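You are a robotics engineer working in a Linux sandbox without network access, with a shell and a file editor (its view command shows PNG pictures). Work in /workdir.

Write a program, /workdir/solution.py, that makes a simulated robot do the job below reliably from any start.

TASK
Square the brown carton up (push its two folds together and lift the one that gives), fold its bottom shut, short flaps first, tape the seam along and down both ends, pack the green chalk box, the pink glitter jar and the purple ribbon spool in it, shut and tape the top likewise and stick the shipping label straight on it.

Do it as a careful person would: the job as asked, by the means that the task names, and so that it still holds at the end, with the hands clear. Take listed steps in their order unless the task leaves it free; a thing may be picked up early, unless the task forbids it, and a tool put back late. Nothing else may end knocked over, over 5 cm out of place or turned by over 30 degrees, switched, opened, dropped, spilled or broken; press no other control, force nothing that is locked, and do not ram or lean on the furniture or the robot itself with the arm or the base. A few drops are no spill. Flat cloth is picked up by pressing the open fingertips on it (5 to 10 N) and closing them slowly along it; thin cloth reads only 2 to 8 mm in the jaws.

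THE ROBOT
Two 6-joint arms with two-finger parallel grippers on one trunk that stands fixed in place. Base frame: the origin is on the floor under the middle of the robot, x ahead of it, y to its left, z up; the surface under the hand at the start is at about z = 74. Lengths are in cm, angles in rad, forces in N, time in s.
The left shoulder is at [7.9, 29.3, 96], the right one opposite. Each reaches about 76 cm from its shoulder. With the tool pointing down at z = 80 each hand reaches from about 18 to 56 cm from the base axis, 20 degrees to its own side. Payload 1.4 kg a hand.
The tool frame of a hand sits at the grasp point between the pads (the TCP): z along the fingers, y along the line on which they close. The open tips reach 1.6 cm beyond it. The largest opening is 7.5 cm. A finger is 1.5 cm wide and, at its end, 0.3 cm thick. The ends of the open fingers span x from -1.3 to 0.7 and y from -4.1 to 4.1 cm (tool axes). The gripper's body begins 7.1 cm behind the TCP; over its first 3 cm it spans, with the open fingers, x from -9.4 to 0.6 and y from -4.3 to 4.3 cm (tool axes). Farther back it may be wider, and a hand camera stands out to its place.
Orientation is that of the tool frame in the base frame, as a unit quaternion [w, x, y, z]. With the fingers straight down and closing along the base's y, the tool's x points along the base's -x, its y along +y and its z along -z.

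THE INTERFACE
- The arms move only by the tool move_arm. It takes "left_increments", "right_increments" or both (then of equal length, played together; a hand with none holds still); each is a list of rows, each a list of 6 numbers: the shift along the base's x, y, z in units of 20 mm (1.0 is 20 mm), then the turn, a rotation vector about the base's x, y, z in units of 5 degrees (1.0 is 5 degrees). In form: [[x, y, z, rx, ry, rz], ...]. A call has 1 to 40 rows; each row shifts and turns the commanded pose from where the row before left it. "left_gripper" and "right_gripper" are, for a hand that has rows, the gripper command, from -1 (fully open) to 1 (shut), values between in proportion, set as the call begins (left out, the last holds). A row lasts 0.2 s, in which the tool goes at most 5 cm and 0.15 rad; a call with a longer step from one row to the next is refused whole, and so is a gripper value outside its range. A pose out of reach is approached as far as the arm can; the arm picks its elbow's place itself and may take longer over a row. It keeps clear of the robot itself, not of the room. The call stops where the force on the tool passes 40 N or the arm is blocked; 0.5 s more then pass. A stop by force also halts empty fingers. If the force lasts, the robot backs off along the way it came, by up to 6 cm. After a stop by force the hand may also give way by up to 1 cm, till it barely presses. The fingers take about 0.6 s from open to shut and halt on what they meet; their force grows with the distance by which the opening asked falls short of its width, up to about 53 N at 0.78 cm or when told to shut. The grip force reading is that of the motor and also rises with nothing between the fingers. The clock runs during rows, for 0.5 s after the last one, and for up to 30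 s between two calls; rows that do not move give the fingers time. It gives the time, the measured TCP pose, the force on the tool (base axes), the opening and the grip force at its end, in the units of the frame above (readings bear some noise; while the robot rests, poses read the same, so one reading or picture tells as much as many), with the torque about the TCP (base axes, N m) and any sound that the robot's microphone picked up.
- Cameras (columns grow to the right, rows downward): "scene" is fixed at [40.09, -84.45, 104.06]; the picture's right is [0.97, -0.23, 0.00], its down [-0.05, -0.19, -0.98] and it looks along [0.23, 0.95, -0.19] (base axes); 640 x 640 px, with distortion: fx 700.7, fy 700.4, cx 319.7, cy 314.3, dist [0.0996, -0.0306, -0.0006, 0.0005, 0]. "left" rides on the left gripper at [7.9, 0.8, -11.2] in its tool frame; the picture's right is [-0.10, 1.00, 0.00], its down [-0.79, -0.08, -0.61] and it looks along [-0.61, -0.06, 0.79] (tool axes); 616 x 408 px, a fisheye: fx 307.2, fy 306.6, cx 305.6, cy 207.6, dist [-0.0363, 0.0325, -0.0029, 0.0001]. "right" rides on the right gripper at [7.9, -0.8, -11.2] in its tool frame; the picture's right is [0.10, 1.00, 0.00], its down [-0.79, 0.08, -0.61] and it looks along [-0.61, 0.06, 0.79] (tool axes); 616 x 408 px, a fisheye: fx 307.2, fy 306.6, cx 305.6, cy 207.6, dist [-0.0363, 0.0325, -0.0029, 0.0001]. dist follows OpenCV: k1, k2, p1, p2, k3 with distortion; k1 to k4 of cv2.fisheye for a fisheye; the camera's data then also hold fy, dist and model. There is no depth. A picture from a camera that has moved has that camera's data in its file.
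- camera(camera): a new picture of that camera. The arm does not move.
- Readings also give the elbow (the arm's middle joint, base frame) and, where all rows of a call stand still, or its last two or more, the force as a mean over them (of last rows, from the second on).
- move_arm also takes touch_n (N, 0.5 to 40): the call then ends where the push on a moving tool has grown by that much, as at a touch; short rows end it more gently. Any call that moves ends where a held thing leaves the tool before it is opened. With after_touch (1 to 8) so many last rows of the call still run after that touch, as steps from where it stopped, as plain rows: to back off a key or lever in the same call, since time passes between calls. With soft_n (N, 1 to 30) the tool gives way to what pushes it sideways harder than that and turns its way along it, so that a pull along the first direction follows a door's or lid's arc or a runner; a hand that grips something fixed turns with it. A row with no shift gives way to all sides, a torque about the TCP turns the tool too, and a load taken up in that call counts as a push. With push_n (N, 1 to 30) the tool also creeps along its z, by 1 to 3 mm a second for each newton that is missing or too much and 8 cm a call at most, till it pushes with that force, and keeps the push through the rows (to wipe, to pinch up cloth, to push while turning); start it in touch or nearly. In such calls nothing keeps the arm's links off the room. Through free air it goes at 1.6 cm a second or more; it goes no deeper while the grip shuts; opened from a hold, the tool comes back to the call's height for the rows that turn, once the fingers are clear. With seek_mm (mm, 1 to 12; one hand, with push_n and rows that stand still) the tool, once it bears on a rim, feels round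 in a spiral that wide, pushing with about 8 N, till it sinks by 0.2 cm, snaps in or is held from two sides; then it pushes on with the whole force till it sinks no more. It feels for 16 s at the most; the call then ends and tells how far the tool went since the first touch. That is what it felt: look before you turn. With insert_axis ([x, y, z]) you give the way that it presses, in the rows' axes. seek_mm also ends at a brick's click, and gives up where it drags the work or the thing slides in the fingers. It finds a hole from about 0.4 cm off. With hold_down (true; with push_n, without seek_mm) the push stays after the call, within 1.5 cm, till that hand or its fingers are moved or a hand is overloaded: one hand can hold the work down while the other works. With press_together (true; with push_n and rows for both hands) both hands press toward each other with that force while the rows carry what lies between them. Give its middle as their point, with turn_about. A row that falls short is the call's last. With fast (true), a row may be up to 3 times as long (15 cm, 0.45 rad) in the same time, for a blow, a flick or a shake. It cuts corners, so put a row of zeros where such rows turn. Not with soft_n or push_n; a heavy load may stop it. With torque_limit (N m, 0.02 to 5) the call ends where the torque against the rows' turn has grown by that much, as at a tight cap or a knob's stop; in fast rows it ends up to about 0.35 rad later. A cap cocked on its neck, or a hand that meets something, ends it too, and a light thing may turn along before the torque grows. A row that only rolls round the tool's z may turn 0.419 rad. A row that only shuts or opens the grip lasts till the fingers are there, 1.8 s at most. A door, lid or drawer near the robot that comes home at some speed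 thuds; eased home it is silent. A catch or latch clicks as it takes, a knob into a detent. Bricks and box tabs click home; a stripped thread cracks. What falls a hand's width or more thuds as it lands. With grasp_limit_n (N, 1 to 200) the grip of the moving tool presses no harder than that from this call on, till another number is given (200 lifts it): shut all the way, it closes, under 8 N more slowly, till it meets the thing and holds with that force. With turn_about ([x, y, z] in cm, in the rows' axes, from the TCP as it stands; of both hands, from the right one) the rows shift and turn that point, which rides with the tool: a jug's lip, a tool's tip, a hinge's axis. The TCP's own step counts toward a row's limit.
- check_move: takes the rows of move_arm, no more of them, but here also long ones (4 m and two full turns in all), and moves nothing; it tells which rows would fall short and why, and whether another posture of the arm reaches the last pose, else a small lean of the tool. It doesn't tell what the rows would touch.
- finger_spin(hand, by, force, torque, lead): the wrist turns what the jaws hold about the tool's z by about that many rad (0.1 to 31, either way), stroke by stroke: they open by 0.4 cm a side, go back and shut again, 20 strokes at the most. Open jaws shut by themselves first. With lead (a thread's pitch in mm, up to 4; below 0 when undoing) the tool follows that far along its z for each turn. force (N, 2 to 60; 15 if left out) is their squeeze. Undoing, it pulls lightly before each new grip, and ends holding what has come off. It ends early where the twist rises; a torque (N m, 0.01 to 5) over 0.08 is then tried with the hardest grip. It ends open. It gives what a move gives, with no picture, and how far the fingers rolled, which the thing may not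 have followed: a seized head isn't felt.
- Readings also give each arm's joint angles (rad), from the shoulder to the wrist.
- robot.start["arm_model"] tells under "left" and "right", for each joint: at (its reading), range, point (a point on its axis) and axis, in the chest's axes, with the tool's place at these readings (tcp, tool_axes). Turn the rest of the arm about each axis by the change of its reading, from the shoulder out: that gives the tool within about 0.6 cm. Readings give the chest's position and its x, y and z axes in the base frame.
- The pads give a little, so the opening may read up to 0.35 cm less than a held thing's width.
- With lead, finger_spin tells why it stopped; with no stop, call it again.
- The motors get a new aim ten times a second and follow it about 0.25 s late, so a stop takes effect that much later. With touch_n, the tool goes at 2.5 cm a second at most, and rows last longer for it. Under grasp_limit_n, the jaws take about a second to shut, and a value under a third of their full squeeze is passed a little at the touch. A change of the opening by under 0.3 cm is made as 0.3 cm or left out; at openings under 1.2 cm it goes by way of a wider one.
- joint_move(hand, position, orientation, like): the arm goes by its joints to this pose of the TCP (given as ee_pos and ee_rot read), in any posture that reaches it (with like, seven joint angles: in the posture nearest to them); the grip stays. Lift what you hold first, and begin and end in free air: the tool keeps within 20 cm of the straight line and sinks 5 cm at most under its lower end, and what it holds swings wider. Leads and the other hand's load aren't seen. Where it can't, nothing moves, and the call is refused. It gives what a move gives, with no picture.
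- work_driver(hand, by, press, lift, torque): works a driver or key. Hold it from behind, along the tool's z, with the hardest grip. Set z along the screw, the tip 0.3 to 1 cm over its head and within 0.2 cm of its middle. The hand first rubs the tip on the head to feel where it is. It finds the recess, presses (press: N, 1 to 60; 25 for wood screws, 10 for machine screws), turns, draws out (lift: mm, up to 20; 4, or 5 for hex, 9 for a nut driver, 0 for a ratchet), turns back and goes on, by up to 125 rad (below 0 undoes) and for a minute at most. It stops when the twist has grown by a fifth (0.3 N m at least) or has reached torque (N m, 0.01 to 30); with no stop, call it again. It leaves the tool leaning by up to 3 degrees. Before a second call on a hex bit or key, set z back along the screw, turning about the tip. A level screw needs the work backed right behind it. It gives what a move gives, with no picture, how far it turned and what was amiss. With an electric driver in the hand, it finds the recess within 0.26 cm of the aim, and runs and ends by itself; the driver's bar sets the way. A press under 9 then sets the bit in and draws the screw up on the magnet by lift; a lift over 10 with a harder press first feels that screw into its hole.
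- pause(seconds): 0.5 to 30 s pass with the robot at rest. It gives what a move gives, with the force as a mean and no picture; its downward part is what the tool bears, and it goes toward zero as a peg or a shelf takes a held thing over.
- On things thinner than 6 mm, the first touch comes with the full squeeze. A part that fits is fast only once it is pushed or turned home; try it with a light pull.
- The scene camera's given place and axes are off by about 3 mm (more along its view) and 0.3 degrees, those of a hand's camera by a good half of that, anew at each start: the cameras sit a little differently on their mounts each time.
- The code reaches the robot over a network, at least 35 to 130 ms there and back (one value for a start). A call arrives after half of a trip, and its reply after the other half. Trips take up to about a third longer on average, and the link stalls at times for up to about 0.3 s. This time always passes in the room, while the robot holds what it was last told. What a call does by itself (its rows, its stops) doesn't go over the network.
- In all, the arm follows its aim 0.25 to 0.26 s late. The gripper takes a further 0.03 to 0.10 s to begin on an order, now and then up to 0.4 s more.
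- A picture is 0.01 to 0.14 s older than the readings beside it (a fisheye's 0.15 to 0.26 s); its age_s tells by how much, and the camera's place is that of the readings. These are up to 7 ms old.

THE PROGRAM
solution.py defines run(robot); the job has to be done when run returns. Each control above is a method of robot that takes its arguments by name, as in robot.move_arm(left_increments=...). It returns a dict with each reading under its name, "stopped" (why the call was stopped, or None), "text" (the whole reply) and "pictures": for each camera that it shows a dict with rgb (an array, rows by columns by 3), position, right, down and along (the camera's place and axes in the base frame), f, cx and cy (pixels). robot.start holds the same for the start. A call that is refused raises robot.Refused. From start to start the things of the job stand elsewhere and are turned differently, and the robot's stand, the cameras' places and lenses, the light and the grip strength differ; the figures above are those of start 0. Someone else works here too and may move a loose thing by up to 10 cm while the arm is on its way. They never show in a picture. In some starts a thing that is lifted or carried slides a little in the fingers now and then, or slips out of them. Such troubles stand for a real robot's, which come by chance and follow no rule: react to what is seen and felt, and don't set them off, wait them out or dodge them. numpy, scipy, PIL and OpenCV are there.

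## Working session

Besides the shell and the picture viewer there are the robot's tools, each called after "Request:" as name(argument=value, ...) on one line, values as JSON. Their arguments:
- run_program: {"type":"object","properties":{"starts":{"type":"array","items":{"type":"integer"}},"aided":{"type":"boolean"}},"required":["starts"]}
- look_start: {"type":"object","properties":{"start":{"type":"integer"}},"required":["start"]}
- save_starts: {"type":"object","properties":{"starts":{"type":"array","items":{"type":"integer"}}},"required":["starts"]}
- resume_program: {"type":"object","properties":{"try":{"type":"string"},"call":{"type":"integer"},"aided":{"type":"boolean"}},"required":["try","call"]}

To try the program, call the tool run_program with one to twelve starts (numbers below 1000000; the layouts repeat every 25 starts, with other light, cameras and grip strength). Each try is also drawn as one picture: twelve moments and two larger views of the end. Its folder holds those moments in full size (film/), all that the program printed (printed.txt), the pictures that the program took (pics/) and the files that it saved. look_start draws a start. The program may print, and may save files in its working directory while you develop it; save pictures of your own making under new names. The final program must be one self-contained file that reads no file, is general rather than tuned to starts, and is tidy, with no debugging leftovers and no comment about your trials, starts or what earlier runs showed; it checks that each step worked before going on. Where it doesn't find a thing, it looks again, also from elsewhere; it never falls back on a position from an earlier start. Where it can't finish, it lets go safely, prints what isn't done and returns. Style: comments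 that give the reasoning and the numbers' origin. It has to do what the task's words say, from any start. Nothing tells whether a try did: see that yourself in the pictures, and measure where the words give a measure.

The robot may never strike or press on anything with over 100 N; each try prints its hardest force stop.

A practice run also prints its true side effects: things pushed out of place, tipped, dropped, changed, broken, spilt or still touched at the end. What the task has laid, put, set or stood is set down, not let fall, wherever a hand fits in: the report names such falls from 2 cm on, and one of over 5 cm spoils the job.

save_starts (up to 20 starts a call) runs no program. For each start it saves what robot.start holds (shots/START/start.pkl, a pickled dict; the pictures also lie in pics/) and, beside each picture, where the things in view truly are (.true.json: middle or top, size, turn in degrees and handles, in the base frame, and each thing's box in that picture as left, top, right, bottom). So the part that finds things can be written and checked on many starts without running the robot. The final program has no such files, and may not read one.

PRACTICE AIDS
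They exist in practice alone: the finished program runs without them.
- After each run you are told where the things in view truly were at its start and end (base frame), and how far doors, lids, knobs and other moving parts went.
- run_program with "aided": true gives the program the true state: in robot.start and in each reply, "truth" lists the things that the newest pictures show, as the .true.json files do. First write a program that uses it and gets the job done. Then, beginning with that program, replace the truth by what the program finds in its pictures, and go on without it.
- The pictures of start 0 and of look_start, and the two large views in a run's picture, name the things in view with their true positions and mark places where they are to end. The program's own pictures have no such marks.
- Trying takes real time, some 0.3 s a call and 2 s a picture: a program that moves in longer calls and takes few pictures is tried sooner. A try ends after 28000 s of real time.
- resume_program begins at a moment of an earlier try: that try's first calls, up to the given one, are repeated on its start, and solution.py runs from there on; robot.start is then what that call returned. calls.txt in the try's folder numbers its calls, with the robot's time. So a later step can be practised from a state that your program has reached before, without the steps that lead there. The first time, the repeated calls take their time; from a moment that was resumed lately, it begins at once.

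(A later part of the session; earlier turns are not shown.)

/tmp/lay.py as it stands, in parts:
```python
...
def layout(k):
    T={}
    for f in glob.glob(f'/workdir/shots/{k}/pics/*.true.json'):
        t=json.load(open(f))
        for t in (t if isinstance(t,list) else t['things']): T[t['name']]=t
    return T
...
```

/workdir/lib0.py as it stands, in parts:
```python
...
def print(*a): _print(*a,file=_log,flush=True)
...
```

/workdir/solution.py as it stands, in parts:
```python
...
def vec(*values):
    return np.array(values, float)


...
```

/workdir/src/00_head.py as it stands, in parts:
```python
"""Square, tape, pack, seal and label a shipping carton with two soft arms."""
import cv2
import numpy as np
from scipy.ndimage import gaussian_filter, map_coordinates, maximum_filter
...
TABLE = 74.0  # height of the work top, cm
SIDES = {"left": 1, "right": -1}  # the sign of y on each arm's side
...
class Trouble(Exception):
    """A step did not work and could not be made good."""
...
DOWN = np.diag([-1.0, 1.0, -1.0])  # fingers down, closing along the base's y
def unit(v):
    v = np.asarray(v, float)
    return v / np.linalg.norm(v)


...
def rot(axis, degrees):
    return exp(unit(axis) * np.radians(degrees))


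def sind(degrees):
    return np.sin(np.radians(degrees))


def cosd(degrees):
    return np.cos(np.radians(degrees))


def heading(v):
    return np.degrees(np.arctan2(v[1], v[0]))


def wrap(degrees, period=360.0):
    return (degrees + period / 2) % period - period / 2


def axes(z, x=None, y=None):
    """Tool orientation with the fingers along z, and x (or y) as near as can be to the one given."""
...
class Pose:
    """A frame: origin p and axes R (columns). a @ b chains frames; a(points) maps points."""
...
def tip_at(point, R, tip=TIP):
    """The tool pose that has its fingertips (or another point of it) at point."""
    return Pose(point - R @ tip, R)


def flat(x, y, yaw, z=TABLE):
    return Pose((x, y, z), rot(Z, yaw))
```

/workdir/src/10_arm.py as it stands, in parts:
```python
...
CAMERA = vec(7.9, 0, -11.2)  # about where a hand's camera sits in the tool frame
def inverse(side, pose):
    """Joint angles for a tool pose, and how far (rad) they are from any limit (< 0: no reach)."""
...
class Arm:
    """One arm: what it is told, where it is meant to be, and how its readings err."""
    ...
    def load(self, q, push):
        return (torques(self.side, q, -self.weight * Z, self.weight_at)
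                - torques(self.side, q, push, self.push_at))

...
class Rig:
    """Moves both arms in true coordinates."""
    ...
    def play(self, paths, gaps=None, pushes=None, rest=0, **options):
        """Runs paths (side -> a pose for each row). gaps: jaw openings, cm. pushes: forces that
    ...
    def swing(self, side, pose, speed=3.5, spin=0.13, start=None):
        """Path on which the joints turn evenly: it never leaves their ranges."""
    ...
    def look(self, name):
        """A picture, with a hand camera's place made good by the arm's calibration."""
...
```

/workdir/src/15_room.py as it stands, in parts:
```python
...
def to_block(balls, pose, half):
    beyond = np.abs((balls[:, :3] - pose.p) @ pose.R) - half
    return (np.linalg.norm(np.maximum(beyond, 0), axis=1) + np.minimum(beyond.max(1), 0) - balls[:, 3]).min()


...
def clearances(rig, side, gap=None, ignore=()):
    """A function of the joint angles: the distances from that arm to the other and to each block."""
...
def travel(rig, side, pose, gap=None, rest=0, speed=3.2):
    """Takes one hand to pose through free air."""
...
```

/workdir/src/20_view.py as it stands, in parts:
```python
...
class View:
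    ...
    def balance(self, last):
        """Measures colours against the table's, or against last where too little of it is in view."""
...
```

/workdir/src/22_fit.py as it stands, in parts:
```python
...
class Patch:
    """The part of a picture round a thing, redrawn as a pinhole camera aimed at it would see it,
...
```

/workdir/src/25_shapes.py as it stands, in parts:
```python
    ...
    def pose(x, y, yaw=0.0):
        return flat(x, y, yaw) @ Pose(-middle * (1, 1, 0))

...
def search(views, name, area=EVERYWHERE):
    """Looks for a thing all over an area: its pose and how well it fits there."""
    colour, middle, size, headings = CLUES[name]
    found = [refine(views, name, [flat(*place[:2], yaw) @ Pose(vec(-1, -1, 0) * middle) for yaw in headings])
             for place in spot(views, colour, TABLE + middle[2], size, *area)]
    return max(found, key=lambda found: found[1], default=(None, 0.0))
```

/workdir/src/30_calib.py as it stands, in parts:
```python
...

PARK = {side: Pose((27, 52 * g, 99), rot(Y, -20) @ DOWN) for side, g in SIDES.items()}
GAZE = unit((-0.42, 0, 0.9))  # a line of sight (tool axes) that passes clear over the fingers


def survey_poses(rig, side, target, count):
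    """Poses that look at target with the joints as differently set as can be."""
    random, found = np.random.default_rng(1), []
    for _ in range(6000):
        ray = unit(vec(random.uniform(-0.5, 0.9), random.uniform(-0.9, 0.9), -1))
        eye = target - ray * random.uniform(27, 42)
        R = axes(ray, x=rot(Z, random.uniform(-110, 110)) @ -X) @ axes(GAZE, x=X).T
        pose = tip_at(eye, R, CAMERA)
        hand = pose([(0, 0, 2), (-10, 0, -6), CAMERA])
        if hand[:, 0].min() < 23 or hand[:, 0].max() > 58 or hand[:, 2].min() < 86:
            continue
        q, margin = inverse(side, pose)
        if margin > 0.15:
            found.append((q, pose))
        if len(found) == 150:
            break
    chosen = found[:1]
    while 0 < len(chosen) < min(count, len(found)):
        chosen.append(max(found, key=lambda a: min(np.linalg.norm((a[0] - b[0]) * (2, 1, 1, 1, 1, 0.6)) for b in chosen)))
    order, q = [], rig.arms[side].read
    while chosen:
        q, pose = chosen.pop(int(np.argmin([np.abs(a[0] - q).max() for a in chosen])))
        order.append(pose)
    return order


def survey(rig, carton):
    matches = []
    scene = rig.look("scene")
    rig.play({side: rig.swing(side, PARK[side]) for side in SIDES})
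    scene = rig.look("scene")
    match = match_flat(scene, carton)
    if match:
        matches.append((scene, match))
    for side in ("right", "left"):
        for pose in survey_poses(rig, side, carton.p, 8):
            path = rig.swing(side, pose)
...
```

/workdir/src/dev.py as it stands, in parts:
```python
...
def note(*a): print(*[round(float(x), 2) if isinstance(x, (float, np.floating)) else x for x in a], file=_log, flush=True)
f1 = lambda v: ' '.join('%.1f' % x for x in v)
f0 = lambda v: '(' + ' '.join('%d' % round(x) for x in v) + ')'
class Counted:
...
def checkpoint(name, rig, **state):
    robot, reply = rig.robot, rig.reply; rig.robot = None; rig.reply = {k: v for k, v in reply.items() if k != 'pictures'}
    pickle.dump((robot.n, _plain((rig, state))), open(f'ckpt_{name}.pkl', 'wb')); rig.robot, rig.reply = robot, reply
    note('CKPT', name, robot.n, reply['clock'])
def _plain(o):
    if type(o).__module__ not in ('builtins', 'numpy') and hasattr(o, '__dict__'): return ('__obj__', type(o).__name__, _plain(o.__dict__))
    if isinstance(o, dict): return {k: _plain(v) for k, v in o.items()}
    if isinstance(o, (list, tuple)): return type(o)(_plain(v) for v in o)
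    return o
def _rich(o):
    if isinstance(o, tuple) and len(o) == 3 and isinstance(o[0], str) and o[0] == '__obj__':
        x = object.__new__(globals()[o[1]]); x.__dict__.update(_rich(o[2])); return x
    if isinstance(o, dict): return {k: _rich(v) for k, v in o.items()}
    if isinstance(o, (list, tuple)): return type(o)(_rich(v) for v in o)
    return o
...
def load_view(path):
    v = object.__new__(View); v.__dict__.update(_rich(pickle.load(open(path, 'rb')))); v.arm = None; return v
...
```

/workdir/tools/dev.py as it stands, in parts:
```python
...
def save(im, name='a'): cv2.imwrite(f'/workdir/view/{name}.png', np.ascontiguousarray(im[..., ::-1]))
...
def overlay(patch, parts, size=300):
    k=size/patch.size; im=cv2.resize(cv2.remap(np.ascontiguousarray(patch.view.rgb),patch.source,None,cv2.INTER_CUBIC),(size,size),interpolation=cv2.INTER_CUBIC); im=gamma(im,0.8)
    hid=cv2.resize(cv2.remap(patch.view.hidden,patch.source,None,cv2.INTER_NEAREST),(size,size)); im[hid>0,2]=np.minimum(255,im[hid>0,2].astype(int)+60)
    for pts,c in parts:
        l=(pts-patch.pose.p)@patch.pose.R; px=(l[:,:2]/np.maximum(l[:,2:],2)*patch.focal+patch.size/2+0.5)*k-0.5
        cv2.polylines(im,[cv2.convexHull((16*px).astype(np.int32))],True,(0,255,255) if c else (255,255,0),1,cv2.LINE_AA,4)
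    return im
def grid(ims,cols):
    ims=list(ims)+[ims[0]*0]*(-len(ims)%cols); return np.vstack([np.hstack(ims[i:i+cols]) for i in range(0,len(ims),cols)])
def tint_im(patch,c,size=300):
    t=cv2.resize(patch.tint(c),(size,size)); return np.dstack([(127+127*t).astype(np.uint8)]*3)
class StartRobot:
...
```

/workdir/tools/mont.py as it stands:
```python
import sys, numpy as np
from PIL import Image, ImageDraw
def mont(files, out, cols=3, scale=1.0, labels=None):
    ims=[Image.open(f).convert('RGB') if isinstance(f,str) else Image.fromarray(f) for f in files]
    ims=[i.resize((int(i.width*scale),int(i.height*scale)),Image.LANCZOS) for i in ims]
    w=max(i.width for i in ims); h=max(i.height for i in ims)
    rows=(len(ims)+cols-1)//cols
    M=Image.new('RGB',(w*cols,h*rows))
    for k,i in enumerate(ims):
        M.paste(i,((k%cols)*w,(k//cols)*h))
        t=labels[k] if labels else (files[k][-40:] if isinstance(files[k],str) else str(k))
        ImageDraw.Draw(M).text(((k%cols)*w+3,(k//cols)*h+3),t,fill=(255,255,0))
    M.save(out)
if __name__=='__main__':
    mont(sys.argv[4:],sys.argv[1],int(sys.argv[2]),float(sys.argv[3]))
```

```bash
cd /workdir; cat src/dev.py tools/dev.py tools/dry.py build.py tools/lay.py; cat /tmp/e.py
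```

```text
# ======================= development hooks (not in the final program)
import pickle, base64, time
np.set_printoptions(precision=2, suppress=True, linewidth=200)
_log = open('log.txt', 'w')
def note(*a): print(*[round(float(x), 2) if isinstance(x, (float, np.floating)) else x for x in a], file=_log, flush=True)
f1 = lambda v: ' '.join('%.1f' % x for x in v)
f0 = lambda v: '(' + ' '.join('%d' % round(x) for x in v) + ')'
class Counted:
    def __init__(s, robot, n=0): s.r = robot; s.n = n; s.start = robot.start; s.Refused = robot.Refused; s.truth = {}; s.ever = {}; s.see(robot.start)
    def see(s, r):
        if r.get('truth'):
            s.truth = {t['name'].replace('brown carton ', ''): t for t in r['truth']}; s.ever.update(s.truth)
    def __getattr__(s, k):
        f = getattr(s.r, k)
        def g(**kw):
            r = f(**kw); s.n += 1; s.see(r); return r
        return g
VERBOSE = [0]; STRICT = [1]
_send = Rig.send
def _send2(self, told, gaps=None, **o):
    why = _send(self, told, gaps, **o)
    if why:
        note('  STOP', self.robot.n, why[:140])
        if STRICT[0]: raise Trouble(why)
    snd = [str(v) for k, v in self.reply.items() if 'sound' in k or 'hear' in k]
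    if snd: note('  SOUND', self.robot.n, snd)
    if VERBOSE[0]: st(self, '', *told)
    return why
Rig.send = _send2
_play = Rig.play
def _play2(self, paths, *a, **o):
    for s, P in paths.items():
        q, m = min((self.arms[s].joints(p) for p in P), key=lambda x: x[1])
        if m < 0.01: note('  !! margin', self.robot.n, s, m, q)
    return _play(self, paths, *a, **o)
Rig.play = _play2
def st(rig, tag='', *sides):
    for s in sides or SIDES:
        w = rig.where(s)
        note(f'#{rig.robot.n} {tag} {s[0]} tip', f1(w(TIP)), 'lag', f1(rig.lag(s)), f0(np.degrees(log(w.R @ rig.aim(s).R.T))), 'F', f0(rig.reply[s + '_wrist_force']), 'g', rig.gap(s))
def angles(rig, cam=None, tag=''):
    if cam: rig.look(cam)
    T = rig.robot.truth; t = T.get('brown carton')
    note(f'  #{rig.robot.n} {tag}', ' '.join(sorted(k[0] + {'w': 'W', 'b': 'B', 't': 'T'}[k.split()[1][0]] + '=%.3g' % v['now'] for k, v in T.items() if 'now' in v and len(k.split()) > 1 and k.split()[1][0] in 'wbt')), t and (t['centre'], t['yaw'], t['tilt']))
def checkpoint(name, rig, **state):
    robot, reply = rig.robot, rig.reply; rig.robot = None; rig.reply = {k: v for k, v in reply.items() if k != 'pictures'}
    pickle.dump((robot.n, _plain((rig, state))), open(f'ckpt_{name}.pkl', 'wb')); rig.robot, rig.reply = robot, reply
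    note('CKPT', name, robot.n, reply['clock'])
def _plain(o):
    if type(o).__module__ not in ('builtins', 'numpy') and hasattr(o, '__dict__'): return ('__obj__', type(o).__name__, _plain(o.__dict__))
    if isinstance(o, dict): return {k: _plain(v) for k, v in o.items()}
    if isinstance(o, (list, tuple)): return type(o)(_plain(v) for v in o)
    return o
def _rich(o):
    if isinstance(o, tuple) and len(o) == 3 and isinstance(o[0], str) and o[0] == '__obj__':
        x = object.__new__(globals()[o[1]]); x.__dict__.update(_rich(o[2])); return x
    if isinstance(o, dict): return {k: _rich(v) for k, v in o.items()}
    if isinstance(o, (list, tuple)): return type(o)(_rich(v) for v in o)
    return o
def restore(robot):
    n, o = pickle.loads(base64.b64decode(CKPT)); rig, state = _rich(o)
    rig.robot = Counted(robot, n)
    if not hasattr(rig,'room'):
        rig.room={'gun':(flat(52.8,-55.5,10,76.9),vec(16,7,2.9)),'feeder':(flat(62.1,12,0,77.7),vec(7,6,3.8)),'leaflet':(flat(85,-15,0,85),vec(10,22,15)),
                  'chalk':(flat(44,24,86,75.2),vec(4.4,2.6,1.2)),'jar':(flat(37,15,0,75.8),vec(2.3,2.3,1.8)),'spool':(flat(65.7,1,0,75.4),vec(2.6,2.6,1.4))}
        for a in rig.arms.values(): a.held=np.zeros((0,4))
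    return rig, state
def true_flat(rig):
    t = rig.robot.truth['back wall']; u = unit(vec(*t['centre'][:2], 0) - vec(*t['pivot'][:2], 0))
    return flat(*(vec(*t['pivot']) + 17 * u)[:2], heading(u))
def shot(rig, name, tag=None):
    v = rig.look(name); cv2.imwrite(f'v_{tag or rig.robot.n}.png', v.rgb[..., ::-1])
    pickle.dump({k: _plain(x) for k, x in v.__dict__.items() if k != 'arm'}, open(f'v_{tag or rig.robot.n}.pkl', 'wb')); return v
def load_view(path):
    v = object.__new__(View); v.__dict__.update(_rich(pickle.load(open(path, 'rb')))); v.arm = None; return v
def vantage(rig, side, target, ray, distance, aim=None, rolls=range(-180, 180, 10)):
    best = (-9, None)
    for r in rolls:
        R = rot(ray, r) @ axes(ray, x=-X - Z * 0.9 + Y * 0.01) @ axes(GAZE if aim is None else aim, x=X).T
        p = tip_at(target - unit(ray) * distance, R, CAMERA)
        low = p([(0, 4, 2), (0, -4, 2), (-10, 5, -7), (-10, -5, -7), CAMERA + (2, 0, 0)])[:, 2].min()
        m = min(rig.margin(side, p), (low - 76) / 20)
        if m > best[0]: best = (m, p)
    if best[0] < 0: note('!! no vantage', side, target, ray, best[0])
    return best[1]
PIV={'front bottom flap':(0,-7.15,-5.1),'back bottom flap':(0,7.15,-5.1),'front top flap':(0,-7.15,5.1),'back top flap':(0,7.15,5.1),
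     'right bottom flap':(-10.17,0,-4.7),'left bottom flap':(10.17,0,-4.7),'right top flap':(-10.17,0,4.7),'left top flap':(10.17,0,4.7)}
OFFSET=vec(0.8,-0.45,0)
def true_box(rig, offset=None):
    T=rig.robot.truth; k=[n for n in PIV if n in T]; A=[PIV[n] for n in k]; B=[T[n]['pivot'] for n in k]
    for n,p in (('brown carton',(0,-7.15,0)),('back wall',(0,7.15,0)),('right wall',(-10.17,0,0)),('left wall',(10.17,0,0))):
        if n in T: A.append(p); B.append(T[n]['centre'])
    A,B=np.array(A,float),np.array(B,float)
    if len(A)<3 or np.linalg.svd(A-A.mean(0))[1][1]<1: note('   (box not in view)'); return Pose()
    R=Rotation.align_vectors(B-B.mean(0),A-A.mean(0))[0].as_matrix()
    return Pose(B.mean(0)-R@A.mean(0)+(OFFSET if offset is None else offset),R)
def showbox(rig,tag='',cam=None):
    if cam: rig.look(cam)
    b=true_box(rig); T=rig.robot.truth
    note(f'  #{rig.robot.n} {tag} box',f1(b.p),'yaw %.0f'%heading(b.R[:,0]),'z',f1(b.R[:,2]*10),' '.join(sorted(k[0] + {'w': 'W', 'b': 'B', 't': 'T'}[k.split()[1][0]] + '=%d' % round(v['now']) for k, v in T.items() if 'now' in v and len(k.split()) > 1 and k.split()[1][0] in 'wbt' and k[:5] not in ('left ','back ') or (k[:5] in ('left ','back ') and 'flap' in k))))
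    return b

NAMES={'chalk box':'green chalk box','glitter jar':'pink glitter jar','ribbon spool':'purple ribbon spool'}
def titem(rig,name):
    t=rig.robot.ever[NAMES[name]]; return flat(t['centre'][0]+OFFSET[0],t['centre'][1]+OFFSET[1],t['yaw'])
def showitem(rig,name):
    t=rig.robot.truth.get(NAMES[name])
    if t: note('   ',name,'in box',f1(true_box(rig).inv()(vec(*t['centre'])+OFFSET)+5.2*Z),'tilt',t.get('tilt'),'in hand',f1(rig.where('left').inv()(vec(*t['centre'])+OFFSET)))

def run(robot):
    try: experiment(robot)
    except Trouble as e: note('TROUBLE', str(e)[:100])
import os,sys,glob,pickle,json
sys.path.insert(0,'/workdir/tools')
_c=os.getcwd(); os.chdir('/tmp')
for _f in sorted(glob.glob('/workdir/src/[0-9]*.py'))+['/workdir/src/dev.py']: exec(compile(open(_f).read(),_f,'exec'))
os.chdir(_c); _log=sys.stdout
import camlib as cl
from mont import mont
def ortho(v, frame, xr, yr, z=0, s=30, step=2):
    xs = np.arange(xr[0], xr[1], 1 / s); ys = np.arange(yr[1], yr[0], -1 / s); gx, gy = np.meshgrid(xs, ys)
    px = v.project(frame(np.column_stack([gx.ravel(), gy.ravel(), np.full(gx.size, z)]))).astype(np.float32).reshape(*gx.shape, 2)
    im = cv2.remap(np.ascontiguousarray(v.rgb), px[..., 0], px[..., 1], cv2.INTER_CUBIC)
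    if step:
        for x in range(int(np.ceil(xr[0] / step)) * step, int(xr[1]) + 1, step):
            c = int((x - xr[0]) * s); cv2.putText(im, str(x), (c + 2, 12), 0, 0.4, (255, 255, 0))
            for y in range(int(np.ceil(yr[0] / step)) * step, int(yr[1]) + 1, step):
                r = int((yr[1] - y) * s); cv2.circle(im, (c, r), 1, (0, 255, 0), -1); cv2.putText(im, str(y), (2, r), 0, 0.4, (255, 255, 0))
    return im
def save(im, name='a'): cv2.imwrite(f'/workdir/view/{name}.png', np.ascontiguousarray(im[..., ::-1]))
def gamma(im, g=0.6): return (255 * (im / 255.0) ** g).astype(np.uint8)
def overlay(patch, parts, size=300):
    k=size/patch.size; im=cv2.resize(cv2.remap(np.ascontiguousarray(patch.view.rgb),patch.source,None,cv2.INTER_CUBIC),(size,size),interpolation=cv2.INTER_CUBIC); im=gamma(im,0.8)
    hid=cv2.resize(cv2.remap(patch.view.hidden,patch.source,None,cv2.INTER_NEAREST),(size,size)); im[hid>0,2]=np.minimum(255,im[hid>0,2].astype(int)+60)
    for pts,c in parts:
        l=(pts-patch.pose.p)@patch.pose.R; px=(l[:,:2]/np.maximum(l[:,2:],2)*patch.focal+patch.size/2+0.5)*k-0.5
        cv2.polylines(im,[cv2.convexHull((16*px).astype(np.int32))],True,(0,255,255) if c else (255,255,0),1,cv2.LINE_AA,4)
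    return im
def grid(ims,cols):
    ims=list(ims)+[ims[0]*0]*(-len(ims)%cols); return np.vstack([np.hstack(ims[i:i+cols]) for i in range(0,len(ims),cols)])
def tint_im(patch,c,size=300):
    t=cv2.resize(patch.tint(c),(size,size)); return np.dstack([(127+127*t).astype(np.uint8)]*3)
class StartRobot:
    def __init__(s,k): s.start=pickle.load(open(f'/workdir/shots/{k}/start.pkl','rb'))
    def camera(s,camera): return s.start
exec(open('/workdir/tools/dev.py').read())
class Fake:
    n=0; truth={}
    def pause(s,**k): return {}
LOGGED=[]
def _dry_send(self,told,gaps=None,**o):
    for s in told:
        a=self.arms[s]; a.read=a.joints(a.aim)[0]
        if gaps and gaps.get(s) is not None: self.reply[s+'_finger_gap']=gaps[s]
    self.robot.n+=1
Rig.send=_dry_send
def _dry_play(self,paths,gaps=None,*a,**o):
    out=''
    for s,P in paths.items():
        m=min(self.arms[s].joints(p)[1] for p in P); d=clearances(self,s,(gaps or {}).get(s))
        D=np.min([d(inverse(s,p)[0]) for p in P[::2]+P[-1:]],0); names=['ahead','arm']+list({**FIXED,**self.room})
        bad=[f'{n}={v:.1f}' for n,v in zip(names,D) if v<DRY_MIN[0] and n not in DRY_IGNORE]
        if m<0.05 or bad: out+=f' {s[0]} m={m:.2f} '+' '.join(bad)
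    if out:
        import inspect; f=[x for x in inspect.stack()[1:6] if x.function not in('go','shift','grip','travel','_dry_play')][0]
        print(f'  dry#{self.robot.n} {f.function}:{f.lineno}',out)
    return _play(self,paths,gaps,*a,**o)
DRY_MIN=[0.5]; DRY_IGNORE={'table'}
Rig.play=_dry_play
def dry_rig(ck):
    run,name=ck.split(':'); n,o=pickle.load(open(glob.glob(f'/workdir/runs/{run}*')[0]+f'/ckpt_{name}.pkl','rb')); rig,S=_rich(o)
    rig.robot=Fake(); rig.robot.truth={t['name'].replace('brown carton ',''):t for t in rig.reply.get('truth',[])}
    return rig,S
def st(*a,**k): pass
def showbox(*a,**k): pass
def checkpoint(*a,**k): pass
#!/usr/bin/env python3
"""build.py [exp file] [run folder:checkpoint name]  -> solution.py (dev build)"""
import sys,glob,base64,pickle,os
os.chdir('/workdir')
exp=sys.argv[1] if len(sys.argv)>1 else 'exp.py'
s=''.join(open(f).read() for f in sorted(glob.glob('src/[0-9]*.py')))+open('src/dev.py').read()
ck='None'
if len(sys.argv)>2:
    run,name=sys.argv[2].split(':'); d=glob.glob(f'runs/{run}*')[0]; raw=open(f'{d}/ckpt_{name}.pkl','rb').read()
    ck=repr(base64.b64encode(raw).decode()); print('resume',os.path.basename(d),'call',pickle.loads(raw)[0])
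s+=f'CKPT={ck}\n'+open(exp).read()
compile(s,'solution.py','exec'); open('solution.py','w').write(s)
import json,glob
def layout(k):
    T={}
    for f in glob.glob(f'/workdir/shots/{k}/pics/*.true.json'):
        t=json.load(open(f))
        for t in (t if isinstance(t,list) else t['things']): T[t['name']]=t
    return T
if __name__=='__main__':
  for k in range(25):
    T=layout(k)
    g=lambda n: ' '.join('%d'%round(v) for v in T[n]['centre'][:2]+[T[n].get('yaw')]) if n in T else None
    print(k,'C',g('brown carton'),'|G',g('blue tape gun'),'|F',g('label feeder'),'|ch',g('green chalk box'),'|j',g('pink glitter jar'),'|s',g('purple ribbon spool'),[n for n in T if 'carton' not in n and n not in('blue tape gun','label feeder','green chalk box','pink glitter jar','purple ribbon spool','shipping label')])
exec(open('/workdir/tools/dev.py').read())
import time
ims=[]
v=load_view('/workdir/runs/058_start8/v_items.pkl'); v.hidden=np.zeros((408,616),np.uint8); v.tints={}; v.balance(None)
w=load_view('/workdir/runs/058_start8/v_spool.pkl'); w.hidden=np.zeros((408,616),np.uint8); w.tints={}; w.balance(None)
for n,vv in (('chalk box',v),('glitter jar',v),('ribbon spool',w),('feeder',w),('leaflet',w)):
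    t=time.time(); p,q=search([vv],n); print(n,p.p,heading(p.R[:,0]),q,time.time()-t)
    P=Patch(vv,p(np.vstack([a for a,_ in SHAPES[n]]).mean(0)),{'feeder':12,'leaflet':30,'chalk box':6}.get(n,4)); ims+=[overlay(P,posed(p,SHAPES[n])),tint_im(P,CLUES[n][0])]
ims+=[overlay(Patch(v,vec(37,15,76),4),[]),overlay(Patch(w,vec(65.7,1,75.5),4),[])]
save(grid(ims,4))
```

```bash
cd /workdir
cat > /tmp/e.py <<'E'
exec(open('/workdir/tools/dev.py').read())
import time
def old(p):
    v=load_view(p); v.hidden=np.zeros(v.rgb.shape[:2],np.uint8); v.tints={}; v.balance(None); return v
v=old('/workdir/runs/058_start8/v_items.pkl'); w=old('/workdir/runs/058_start8/v_spool.pkl')
ims=[]
for vv,c in ((v,vec(37,15,76)),(w,vec(65.7,1,75.5))):
    P=Patch(vv,c,4); print(vv.pose.p, vv.grey)
    ims+=[overlay(P,[]),tint_im(P,'pink'),tint_im(P,'purple'),tint_im(P,'white')]
save(np.vstack([cv2.resize(np.hstack([v.rgb,w.rgb]),(1200,397)),grid(ims,4)]))
E
rm -f view/a.png; python3 /tmp/e.py; ls view; ls runs/*/v_*.pkl | wc -l; ls runs/*/v_*.pkl | tr '\n' ' '
```

```text
[33.82 21.8  95.51] [128.87 132.02 130.85]
[53.35 10.22 84.55] [127.86 132.01 131.96]
a.png
b.png
83
runs/021_start8/v_49.pkl runs/021_start8/v_51.pkl runs/021_start8/v_53.pkl runs/021_start8/v_55.pkl runs/021_start8/v_60.pkl runs/021_start8/v_62.pkl runs/021_start8/v_64.pkl runs/021_start8/v_66.pkl runs/021_start8/v_68.pkl runs/022_start8/v_56.pkl runs/022_start8/v_60.pkl runs/022_start8/v_64.pkl runs/022_start8/v_68.pkl runs/022_start8/v_70.pkl runs/022_start8/v_72.pkl runs/022_start8/v_74.pkl runs/022_start8/v_77.pkl runs/022_start8/v_79.pkl runs/022_start8/v_80.pkl runs/023_start8/v_71.pkl runs/023_start8/v_74.pkl runs/023_start8/v_79.pkl runs/023_start8/v_82.pkl runs/023_start8/v_87.pkl runs/023_start8/v_90.pkl runs/024_start8/v_72.pkl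 runs/025_start8/v_69.pkl runs/025_start8/v_75.pkl runs/026_start8/v_leaf.pkl runs/027_start8/v_87.pkl runs/027_start8/v_92.pkl runs/035_start8/v_169.pkl runs/035_start8/v_170.pkl runs/035_start8/v_171.pkl runs/036_start8/v_176.pkl runs/036_start8/v_179.pkl runs/036_start8/v_183.pkl runs/036_start8/v_188.pkl runs/036_start8/v_189.pkl runs/036_start8/v_191.pkl runs/036_start8/v_192.pkl runs/037_start8/v_184.pkl runs/037_start8/v_190.pkl runs/037_start8/v_192.pkl runs/037_start8/v_193.pkl runs/038_start8/v_192.pkl runs/038_start8/v_196.pkl runs/038_start8/v_199.pkl runs/038_start8/v_205.pkl runs/038_start8/v_207.pkl runs/038_start8/v_208.pkl runs/040_start8/v_h0.pkl runs/040_start8/v_h1.pkl runs/040_start8/v_h2.pkl runs/040_start8/v_h3.pkl runs/040_start8/v_h4.pkl runs/046_start8/v_149.pkl runs/046_start8/v_150.pkl runs/046_start8/v_183.pkl runs/046_start8/v_L.pkl runs/046_start8/v_R.pkl runs/058_start8/v_items.pkl runs/058_start8/v_label.pkl runs/058_start8/v_label2.pkl runs/058_start8/v_spool.pkl runs/063_start8/v_L.pkl runs/063_start8/v_R.pkl runs/063_start8/v_s0.pkl runs/064_start8/v_1.pkl runs/064_start8/v_1l.pkl runs/064_start8/v_2.pkl runs/064_start8/v_3.pkl runs/064_start8/v_4.pkl runs/064_start8/v_4l.pkl runs/065_start8/v_1.pkl runs/065_start8/v_2.pkl runs/065_start8/v_3.pkl runs/065_start8/v_4.pkl runs/065_start8/v_5.pkl runs/065_start8/v_6.pkl runs/065_start8/v_7.pkl runs/065_start8/v_8.pkl runs/065_start8/v_9.pkl 
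```

View /workdir/view/a.png

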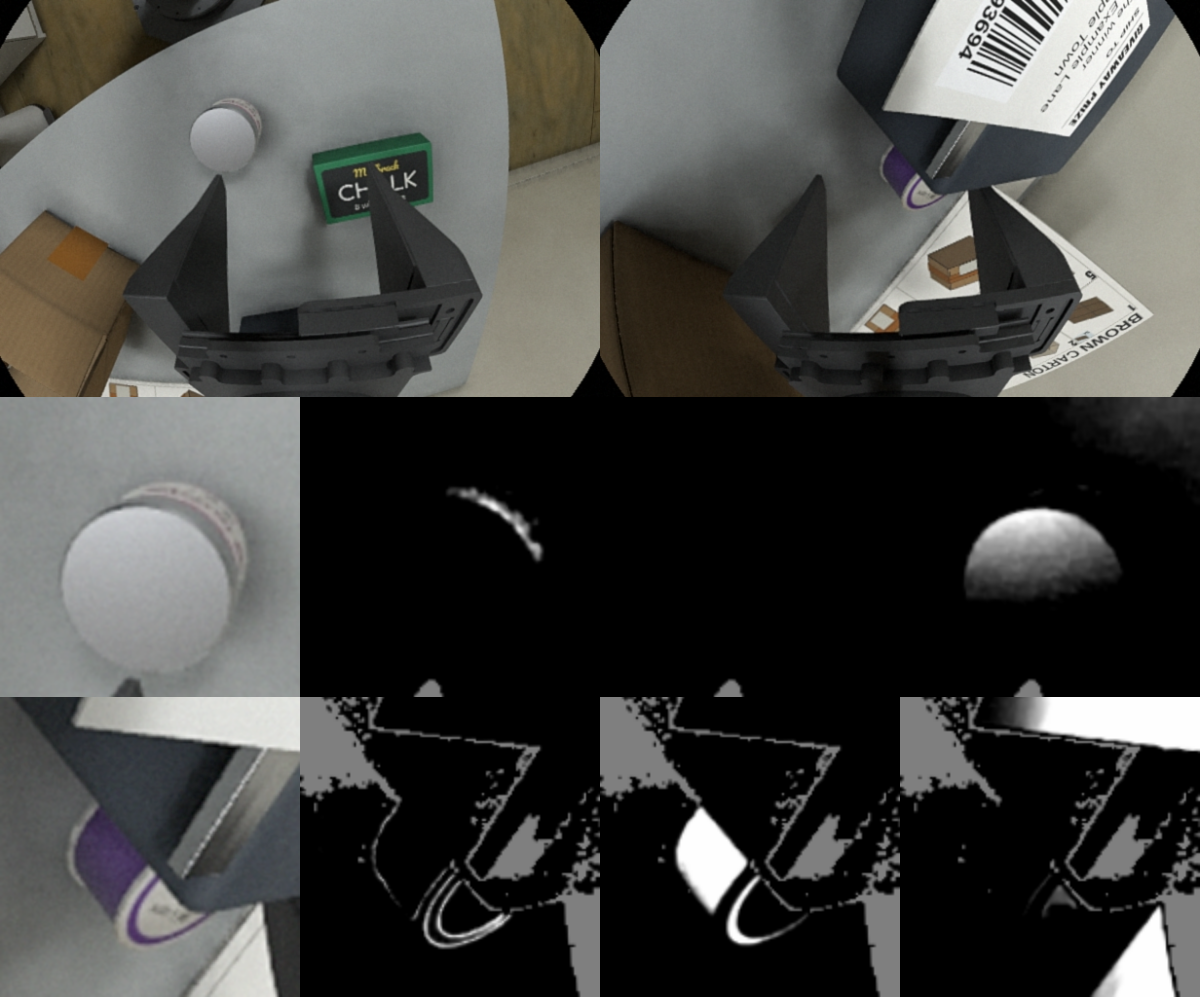

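```bash
cd /workdir; cat > /tmp/e.py <<'E'
exec(open('/workdir/tools/dev.py').read())
import time
from lay import layout
ims=[]
for k in range(25):
    rig=Rig(StartRobot(k)); V=[rig.look(n) for n in ('scene','left','right')]
    T=layout(k); t=T['brown carton back wall'] if 'brown carton back wall' in T else T['back wall']
    u = unit(vec(*t['centre'][:2], 0) - vec(*t['pivot'][:2], 0)); tr=flat(*(vec(*t['pivot']) + 17 * u)[:2], heading(u))
    out=f'{k} {f0(tr.p[:2])} {heading(u):.0f} '; t0=time.time()
    for views in ([V[0]],[V[1]],[V[2]],V):
        p,q=search(views,'flat carton')
        out+=' | '+('None' if p is None else f'{f1((p.p-tr.p)[:2])} {wrap(heading(p.R[:,0])-heading(u),180):.0f} q{q:.2f}')
    print(out,'%.1f'%(time.time()-t0))
E
python3 /tmp/e.py
```

```text
0 (49 -10) 1  | 0.1 -0.2 -1 q0.96 | -0.6 -1.0 -2 q0.97 | -1.3 -1.6 3 q0.92 | -0.7 -0.8 0 q0.90 0.5
1 (55 -20) -169  | 0.7 0.1 1 q0.93 | 4.4 -2.2 7 q0.86 | 0.2 -1.0 -2 q0.97 | 0.3 -0.7 -2 q0.89 0.3
2 (51 -19) 106  | 1.0 -0.0 1 q0.91 | -6.0 8.0 -2 q0.91 | -3.2 -0.3 1 q0.85 | -2.5 -0.6 -0 q0.76 0.3
3 (46 -19) 124  | 0.2 -0.4 1 q0.94 | -0.4 -1.0 2 q0.95 | -1.2 0.6 -0 q0.90 | -0.5 -0.1 1 q0.88 0.3
4 (42 -19) 71  | 0.3 1.2 1 q0.95 | 1.6 1.3 3 q0.95 | -1.8 -1.8 -1 q0.92 | 0.2 1.1 -0 q0.84 0.3
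5 (51 -30) 121  | 0.2 -0.5 1 q0.92 | -5.1 0.8 -1 q0.87 | -0.4 0.8 2 q0.89 | -0.4 0.6 1 q0.86 0.3
6 (50 -21) 121  | -0.2 -0.4 2 q0.93 | -0.3 2.6 1 q0.85 | -1.2 -0.2 -1 q0.91 | -0.1 -0.2 1 q0.96 0.5
7 (51 -19) 113  | -0.9 -0.8 0 q0.93 | 0.4 1.0 1 q0.92 | 0.5 2.0 1 q0.91 | 0.2 0.9 -1 q0.86 0.4
8 (47 -22) 90  | 0.1 -0.2 1 q0.98 | -2.2 3.2 1 q0.80 | -1.6 0.5 4 q0.91 | -1.5 0.4 4 q0.80 0.8
9 (52 -26) 104  | -0.1 0.3 1 q0.97 | -11.7 7.2 88 q0.90 | -0.2 1.7 5 q0.97 | -0.2 0.5 1 q0.94 0.7
10 (47 -26) 74  | -0.3 0.5 1 q0.92 | -7.0 6.0 -7 q0.76 | -0.2 -0.0 1 q0.96 | -0.2 0.3 1 q0.85 0.7
11 (49 -36) 74  | -0.1 0.3 1 q0.91 | -0.9 3.9 -1 q0.94 | -0.1 0.6 2 q0.92 | -0.2 0.5 2 q0.90 0.4
12 (54 -20) 108  | -0.4 -0.2 1 q0.97 | 2.1 -0.7 2 q0.92 | -1.1 -0.7 3 q0.94 | -0.8 -0.5 2 q0.90 0.4
13 (48 -13) 84  | 0.8 -0.3 2 q0.97 | -0.1 0.3 -1 q0.97 | -1.1 1.8 1 q0.95 | -0.2 0.5 -1 q0.90 1.2
14 (43 -22) 108  | -0.7 -0.9 0 q0.96 | -0.8 -0.6 -2 q0.97 | -0.6 -1.0 -2 q0.96 | -0.8 -0.7 -2 q0.96 1.0
15 (50 -25) 60  | 0.3 0.1 0 q0.92 | -5.0 2.4 -3 q0.81 | -0.5 0.7 -1 q0.96 | -0.3 0.4 -1 q0.87 1.2
16 (55 -22) 155  | -0.0 1.2 -3 q0.90 | -2.6 3.9 -1 q0.82 | -1.0 -0.6 -1 q0.94 | -0.9 -0.0 1 q0.80 0.7
17 (48 -14) 11  | 0.3 0.4 -1 q0.95 | 1.6 -0.1 4 q0.95 | -1.2 -1.2 -1 q0.92 | -0.4 -0.4 2 q0.87 0.6
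18 (54 -21) 124  | 1.4 0.9 0 q0.95 | 1.5 -1.9 2 q0.88 | -1.7 -0.6 -1 q0.93 | 0.3 -0.1 4 q0.81 0.4
19 (37 -14) 92  | -0.0 -0.2 1 q0.97 | 1.7 0.8 2 q0.93 | -1.3 -2.2 -3 q0.94 | 0.0 0.1 1 q0.85 0.3
20 (48 -9) 4  | -0.2 -0.1 -1 q0.97 | -1.8 2.0 8 q0.89 | -1.8 -2.2 2 q0.88 | -1.2 -0.7 3 q0.84 0.3
21 (48 -20) 81  | -0.3 0.4 1 q0.98 | 0.3 1.9 1 q0.92 | -1.4 -0.7 5 q0.93 | -0.3 0.2 0 q0.91 0.3
22 (49 -29) 71  | 0.9 -0.1 1 q0.96 | 3.8 3.3 5 q0.90 | -0.5 1.1 6 q0.95 | -0.4 0.8 6 q0.88 0.3
23 (45 -20) 86  | -0.4 0.1 1 q0.97 | -1.8 0.2 1 q0.96 | -1.6 -0.9 1 q0.91 | -1.5 -0.0 1 q0.91 0.4
24 (45 -39) 64  | 0.3 -0.7 1 q0.95 | -3.5 0.1 2 q0.85 | -1.6 -0.2 -3 q0.87 | -1.4 -0.1 -3 q0.85 0.3
```

```bash
cd /workdir; python3 - <<'E'
s=open('src/30_calib.py').read()
i=s.index('PARK = {')
s=s[:i]+'''PARK = {side: Pose((27, 52 * g, 99), rot(Y, -20) @ DOWN) for side, g in SIDES.items()}
GAZE = unit((-0.34, 0, 0.94))  # a line of sight (tool axes) that passes clear over the fingers


def vantages(rig, side, target, distances, tilts, through=()):
    """Joint angles, line of sight and tool pose of the ways in which a hand's camera can look at
    target from those distances and angles to the vertical, unhindered but by the blocks in through."""
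    blocks = [block for name, block in rig.room.items() if name not in through]
    clear, found = clearances(rig, side), []
    for distance, tilt, bearing in product(distances, tilts, range(0, 360, 30)):
        ray = rot(Z, bearing) @ vec(sind(tilt), 0, -cosd(tilt))
        sight = np.array([(*target - back * ray, 1.0) for back in np.arange(3, distance, 1.5)])
        if all(to_block(sight, *block) > 0 for block in blocks):
            for roll in range(0, 360, 30):
                pose = tip_at(target - distance * ray, rot(ray, roll) @ axes(ray, x=X) @ axes(GAZE, x=X).T, CAMERA)
                q, margin = inverse(side, pose)
                if margin > 0.17 and clear(q).min() > 2:
                    found.append((q, ray, pose))
    return found


def look_from(rig, side, pose):
    travel(rig, side, pose, rest=2)
    return rig.look(side)


def survey(rig):
    """Finds the flat carton and calibrates both arms on it. Returns it and all pictures taken."""
    # Till the table has been seen, the arms stay 10 cm above it and short of its far side.
    rig.room = {"unseen": (Pose((60, 0, TABLE)), vec(40, 99, 8)), "far side": (Pose((83, 0, TABLE)), vec(20, 99, 28))}
    views = [rig.look(side) for side in SIDES]
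    rig.play({side: rig.swing(side, PARK[side]) for side in SIDES})
    views.append(rig.look("scene"))
    carton, quality = search(views, "flat carton")
    if quality < 0.5:
        raise Trouble("the flat carton is not to be seen")
    for side in ("right", "left"):
        # Eight postures with the joints set as differently as can be, visited nearest first.
        options = vantages(rig, side, carton.p, (30, 38), (10, 27, 45), ("unseen",))
        spread, chosen = vec(2, 1, 1, 1, 1, 0.6), options[:1]
        for _ in range(min(8, len(options)) - 1):
            chosen.append(max(options, key=lambda a: min(np.linalg.norm((a[0] - b[0]) * spread) for b in chosen)))
        while chosen:
            nearest = np.argmin([np.abs(q - rig.arms[side].read).max() for q, _, _ in chosen])
            views.append(look_from(rig, side, chosen.pop(nearest)[2]))
        travel(rig, side, PARK[side])
    views.append(rig.look("scene"))
    return carton, views
'''
open('src/30_calib.py','w').write(s)
s=open('src/00_head.py').read()
s=s.replace('import cv2\n','from itertools import product\n\nimport cv2\n')
open('src/00_head.py','w').write(s)
s=open('src/dev.py').read()
s=s.replace("def vantage(rig","""def dump_views(path, views, **more):
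    pickle.dump(([{**{k: _plain(x) for k, x in v.__dict__.items() if k not in ('arm','tints','light','chroma')}, 'side': v.arm and v.arm.side} for v in views], _plain(more)), open(path, 'wb'))
def load_views(path, arms=None):
    L, more = pickle.load(open(path, 'rb')); out = []
    for d in L:
        v = object.__new__(View); v.__dict__.update(_rich(d)); v.arm = v.side and (arms[v.side] if arms else Arm(v.side)); v.tints = {}; g = v.grey; v.balance(g); out.append(v)
    return out, _rich(more)
def vantage(rig""")
s=s.replace("    return rig, state\n","    if not hasattr(rig,'greys'): rig.greys={}\n    return rig, state\n")
open('src/dev.py','w').write(s)
E
cat > exp.py <<'E'
def experiment(robot):
    t=time.time()
    rig=Rig(Counted(robot))
    carton,views=survey(rig)
    dump_views('survey.pkl',views,carton=carton,truth=rig.robot.ever)
    checkpoint('raw',rig,carton=carton)
    note(time.time()-t)
E
cat > /tmp/d.py <<'E'
exec(open('/workdir/tools/dry.py').read())
import time
class R2(StartRobot):
    n=0;truth={}
for k in (0,11,24,19,16):
    t=time.time(); rig=Rig(R2(k)); c,V=survey(rig); print(k,len(V),rig.robot.n,time.time()-t)
E
python3 /tmp/d.py; ./build.py exp.py
```

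```text
0 20 19 1.9590377807617188
11 17 16 1.8699243068695068
24 16 15 1.6064398288726807
19 20 19 3.4517695903778076
16 20 19 3.8964319229125977
```

```bash
cd /workdir; sed -i 's/(30, 38), (10, 27, 45), ("unseen",))/(30, 38, 46), (10, 30, 50), ("unseen",))/' src/30_calib.py; python3 /tmp/d.py; ./build.py exp.py
```

```text
0 20 19 2.93926739692688
11 20 19 3.38216495513916
24 20 19 2.635366439819336
19 20 19 2.22404146194458
16 20 19 2.0960614681243896
```

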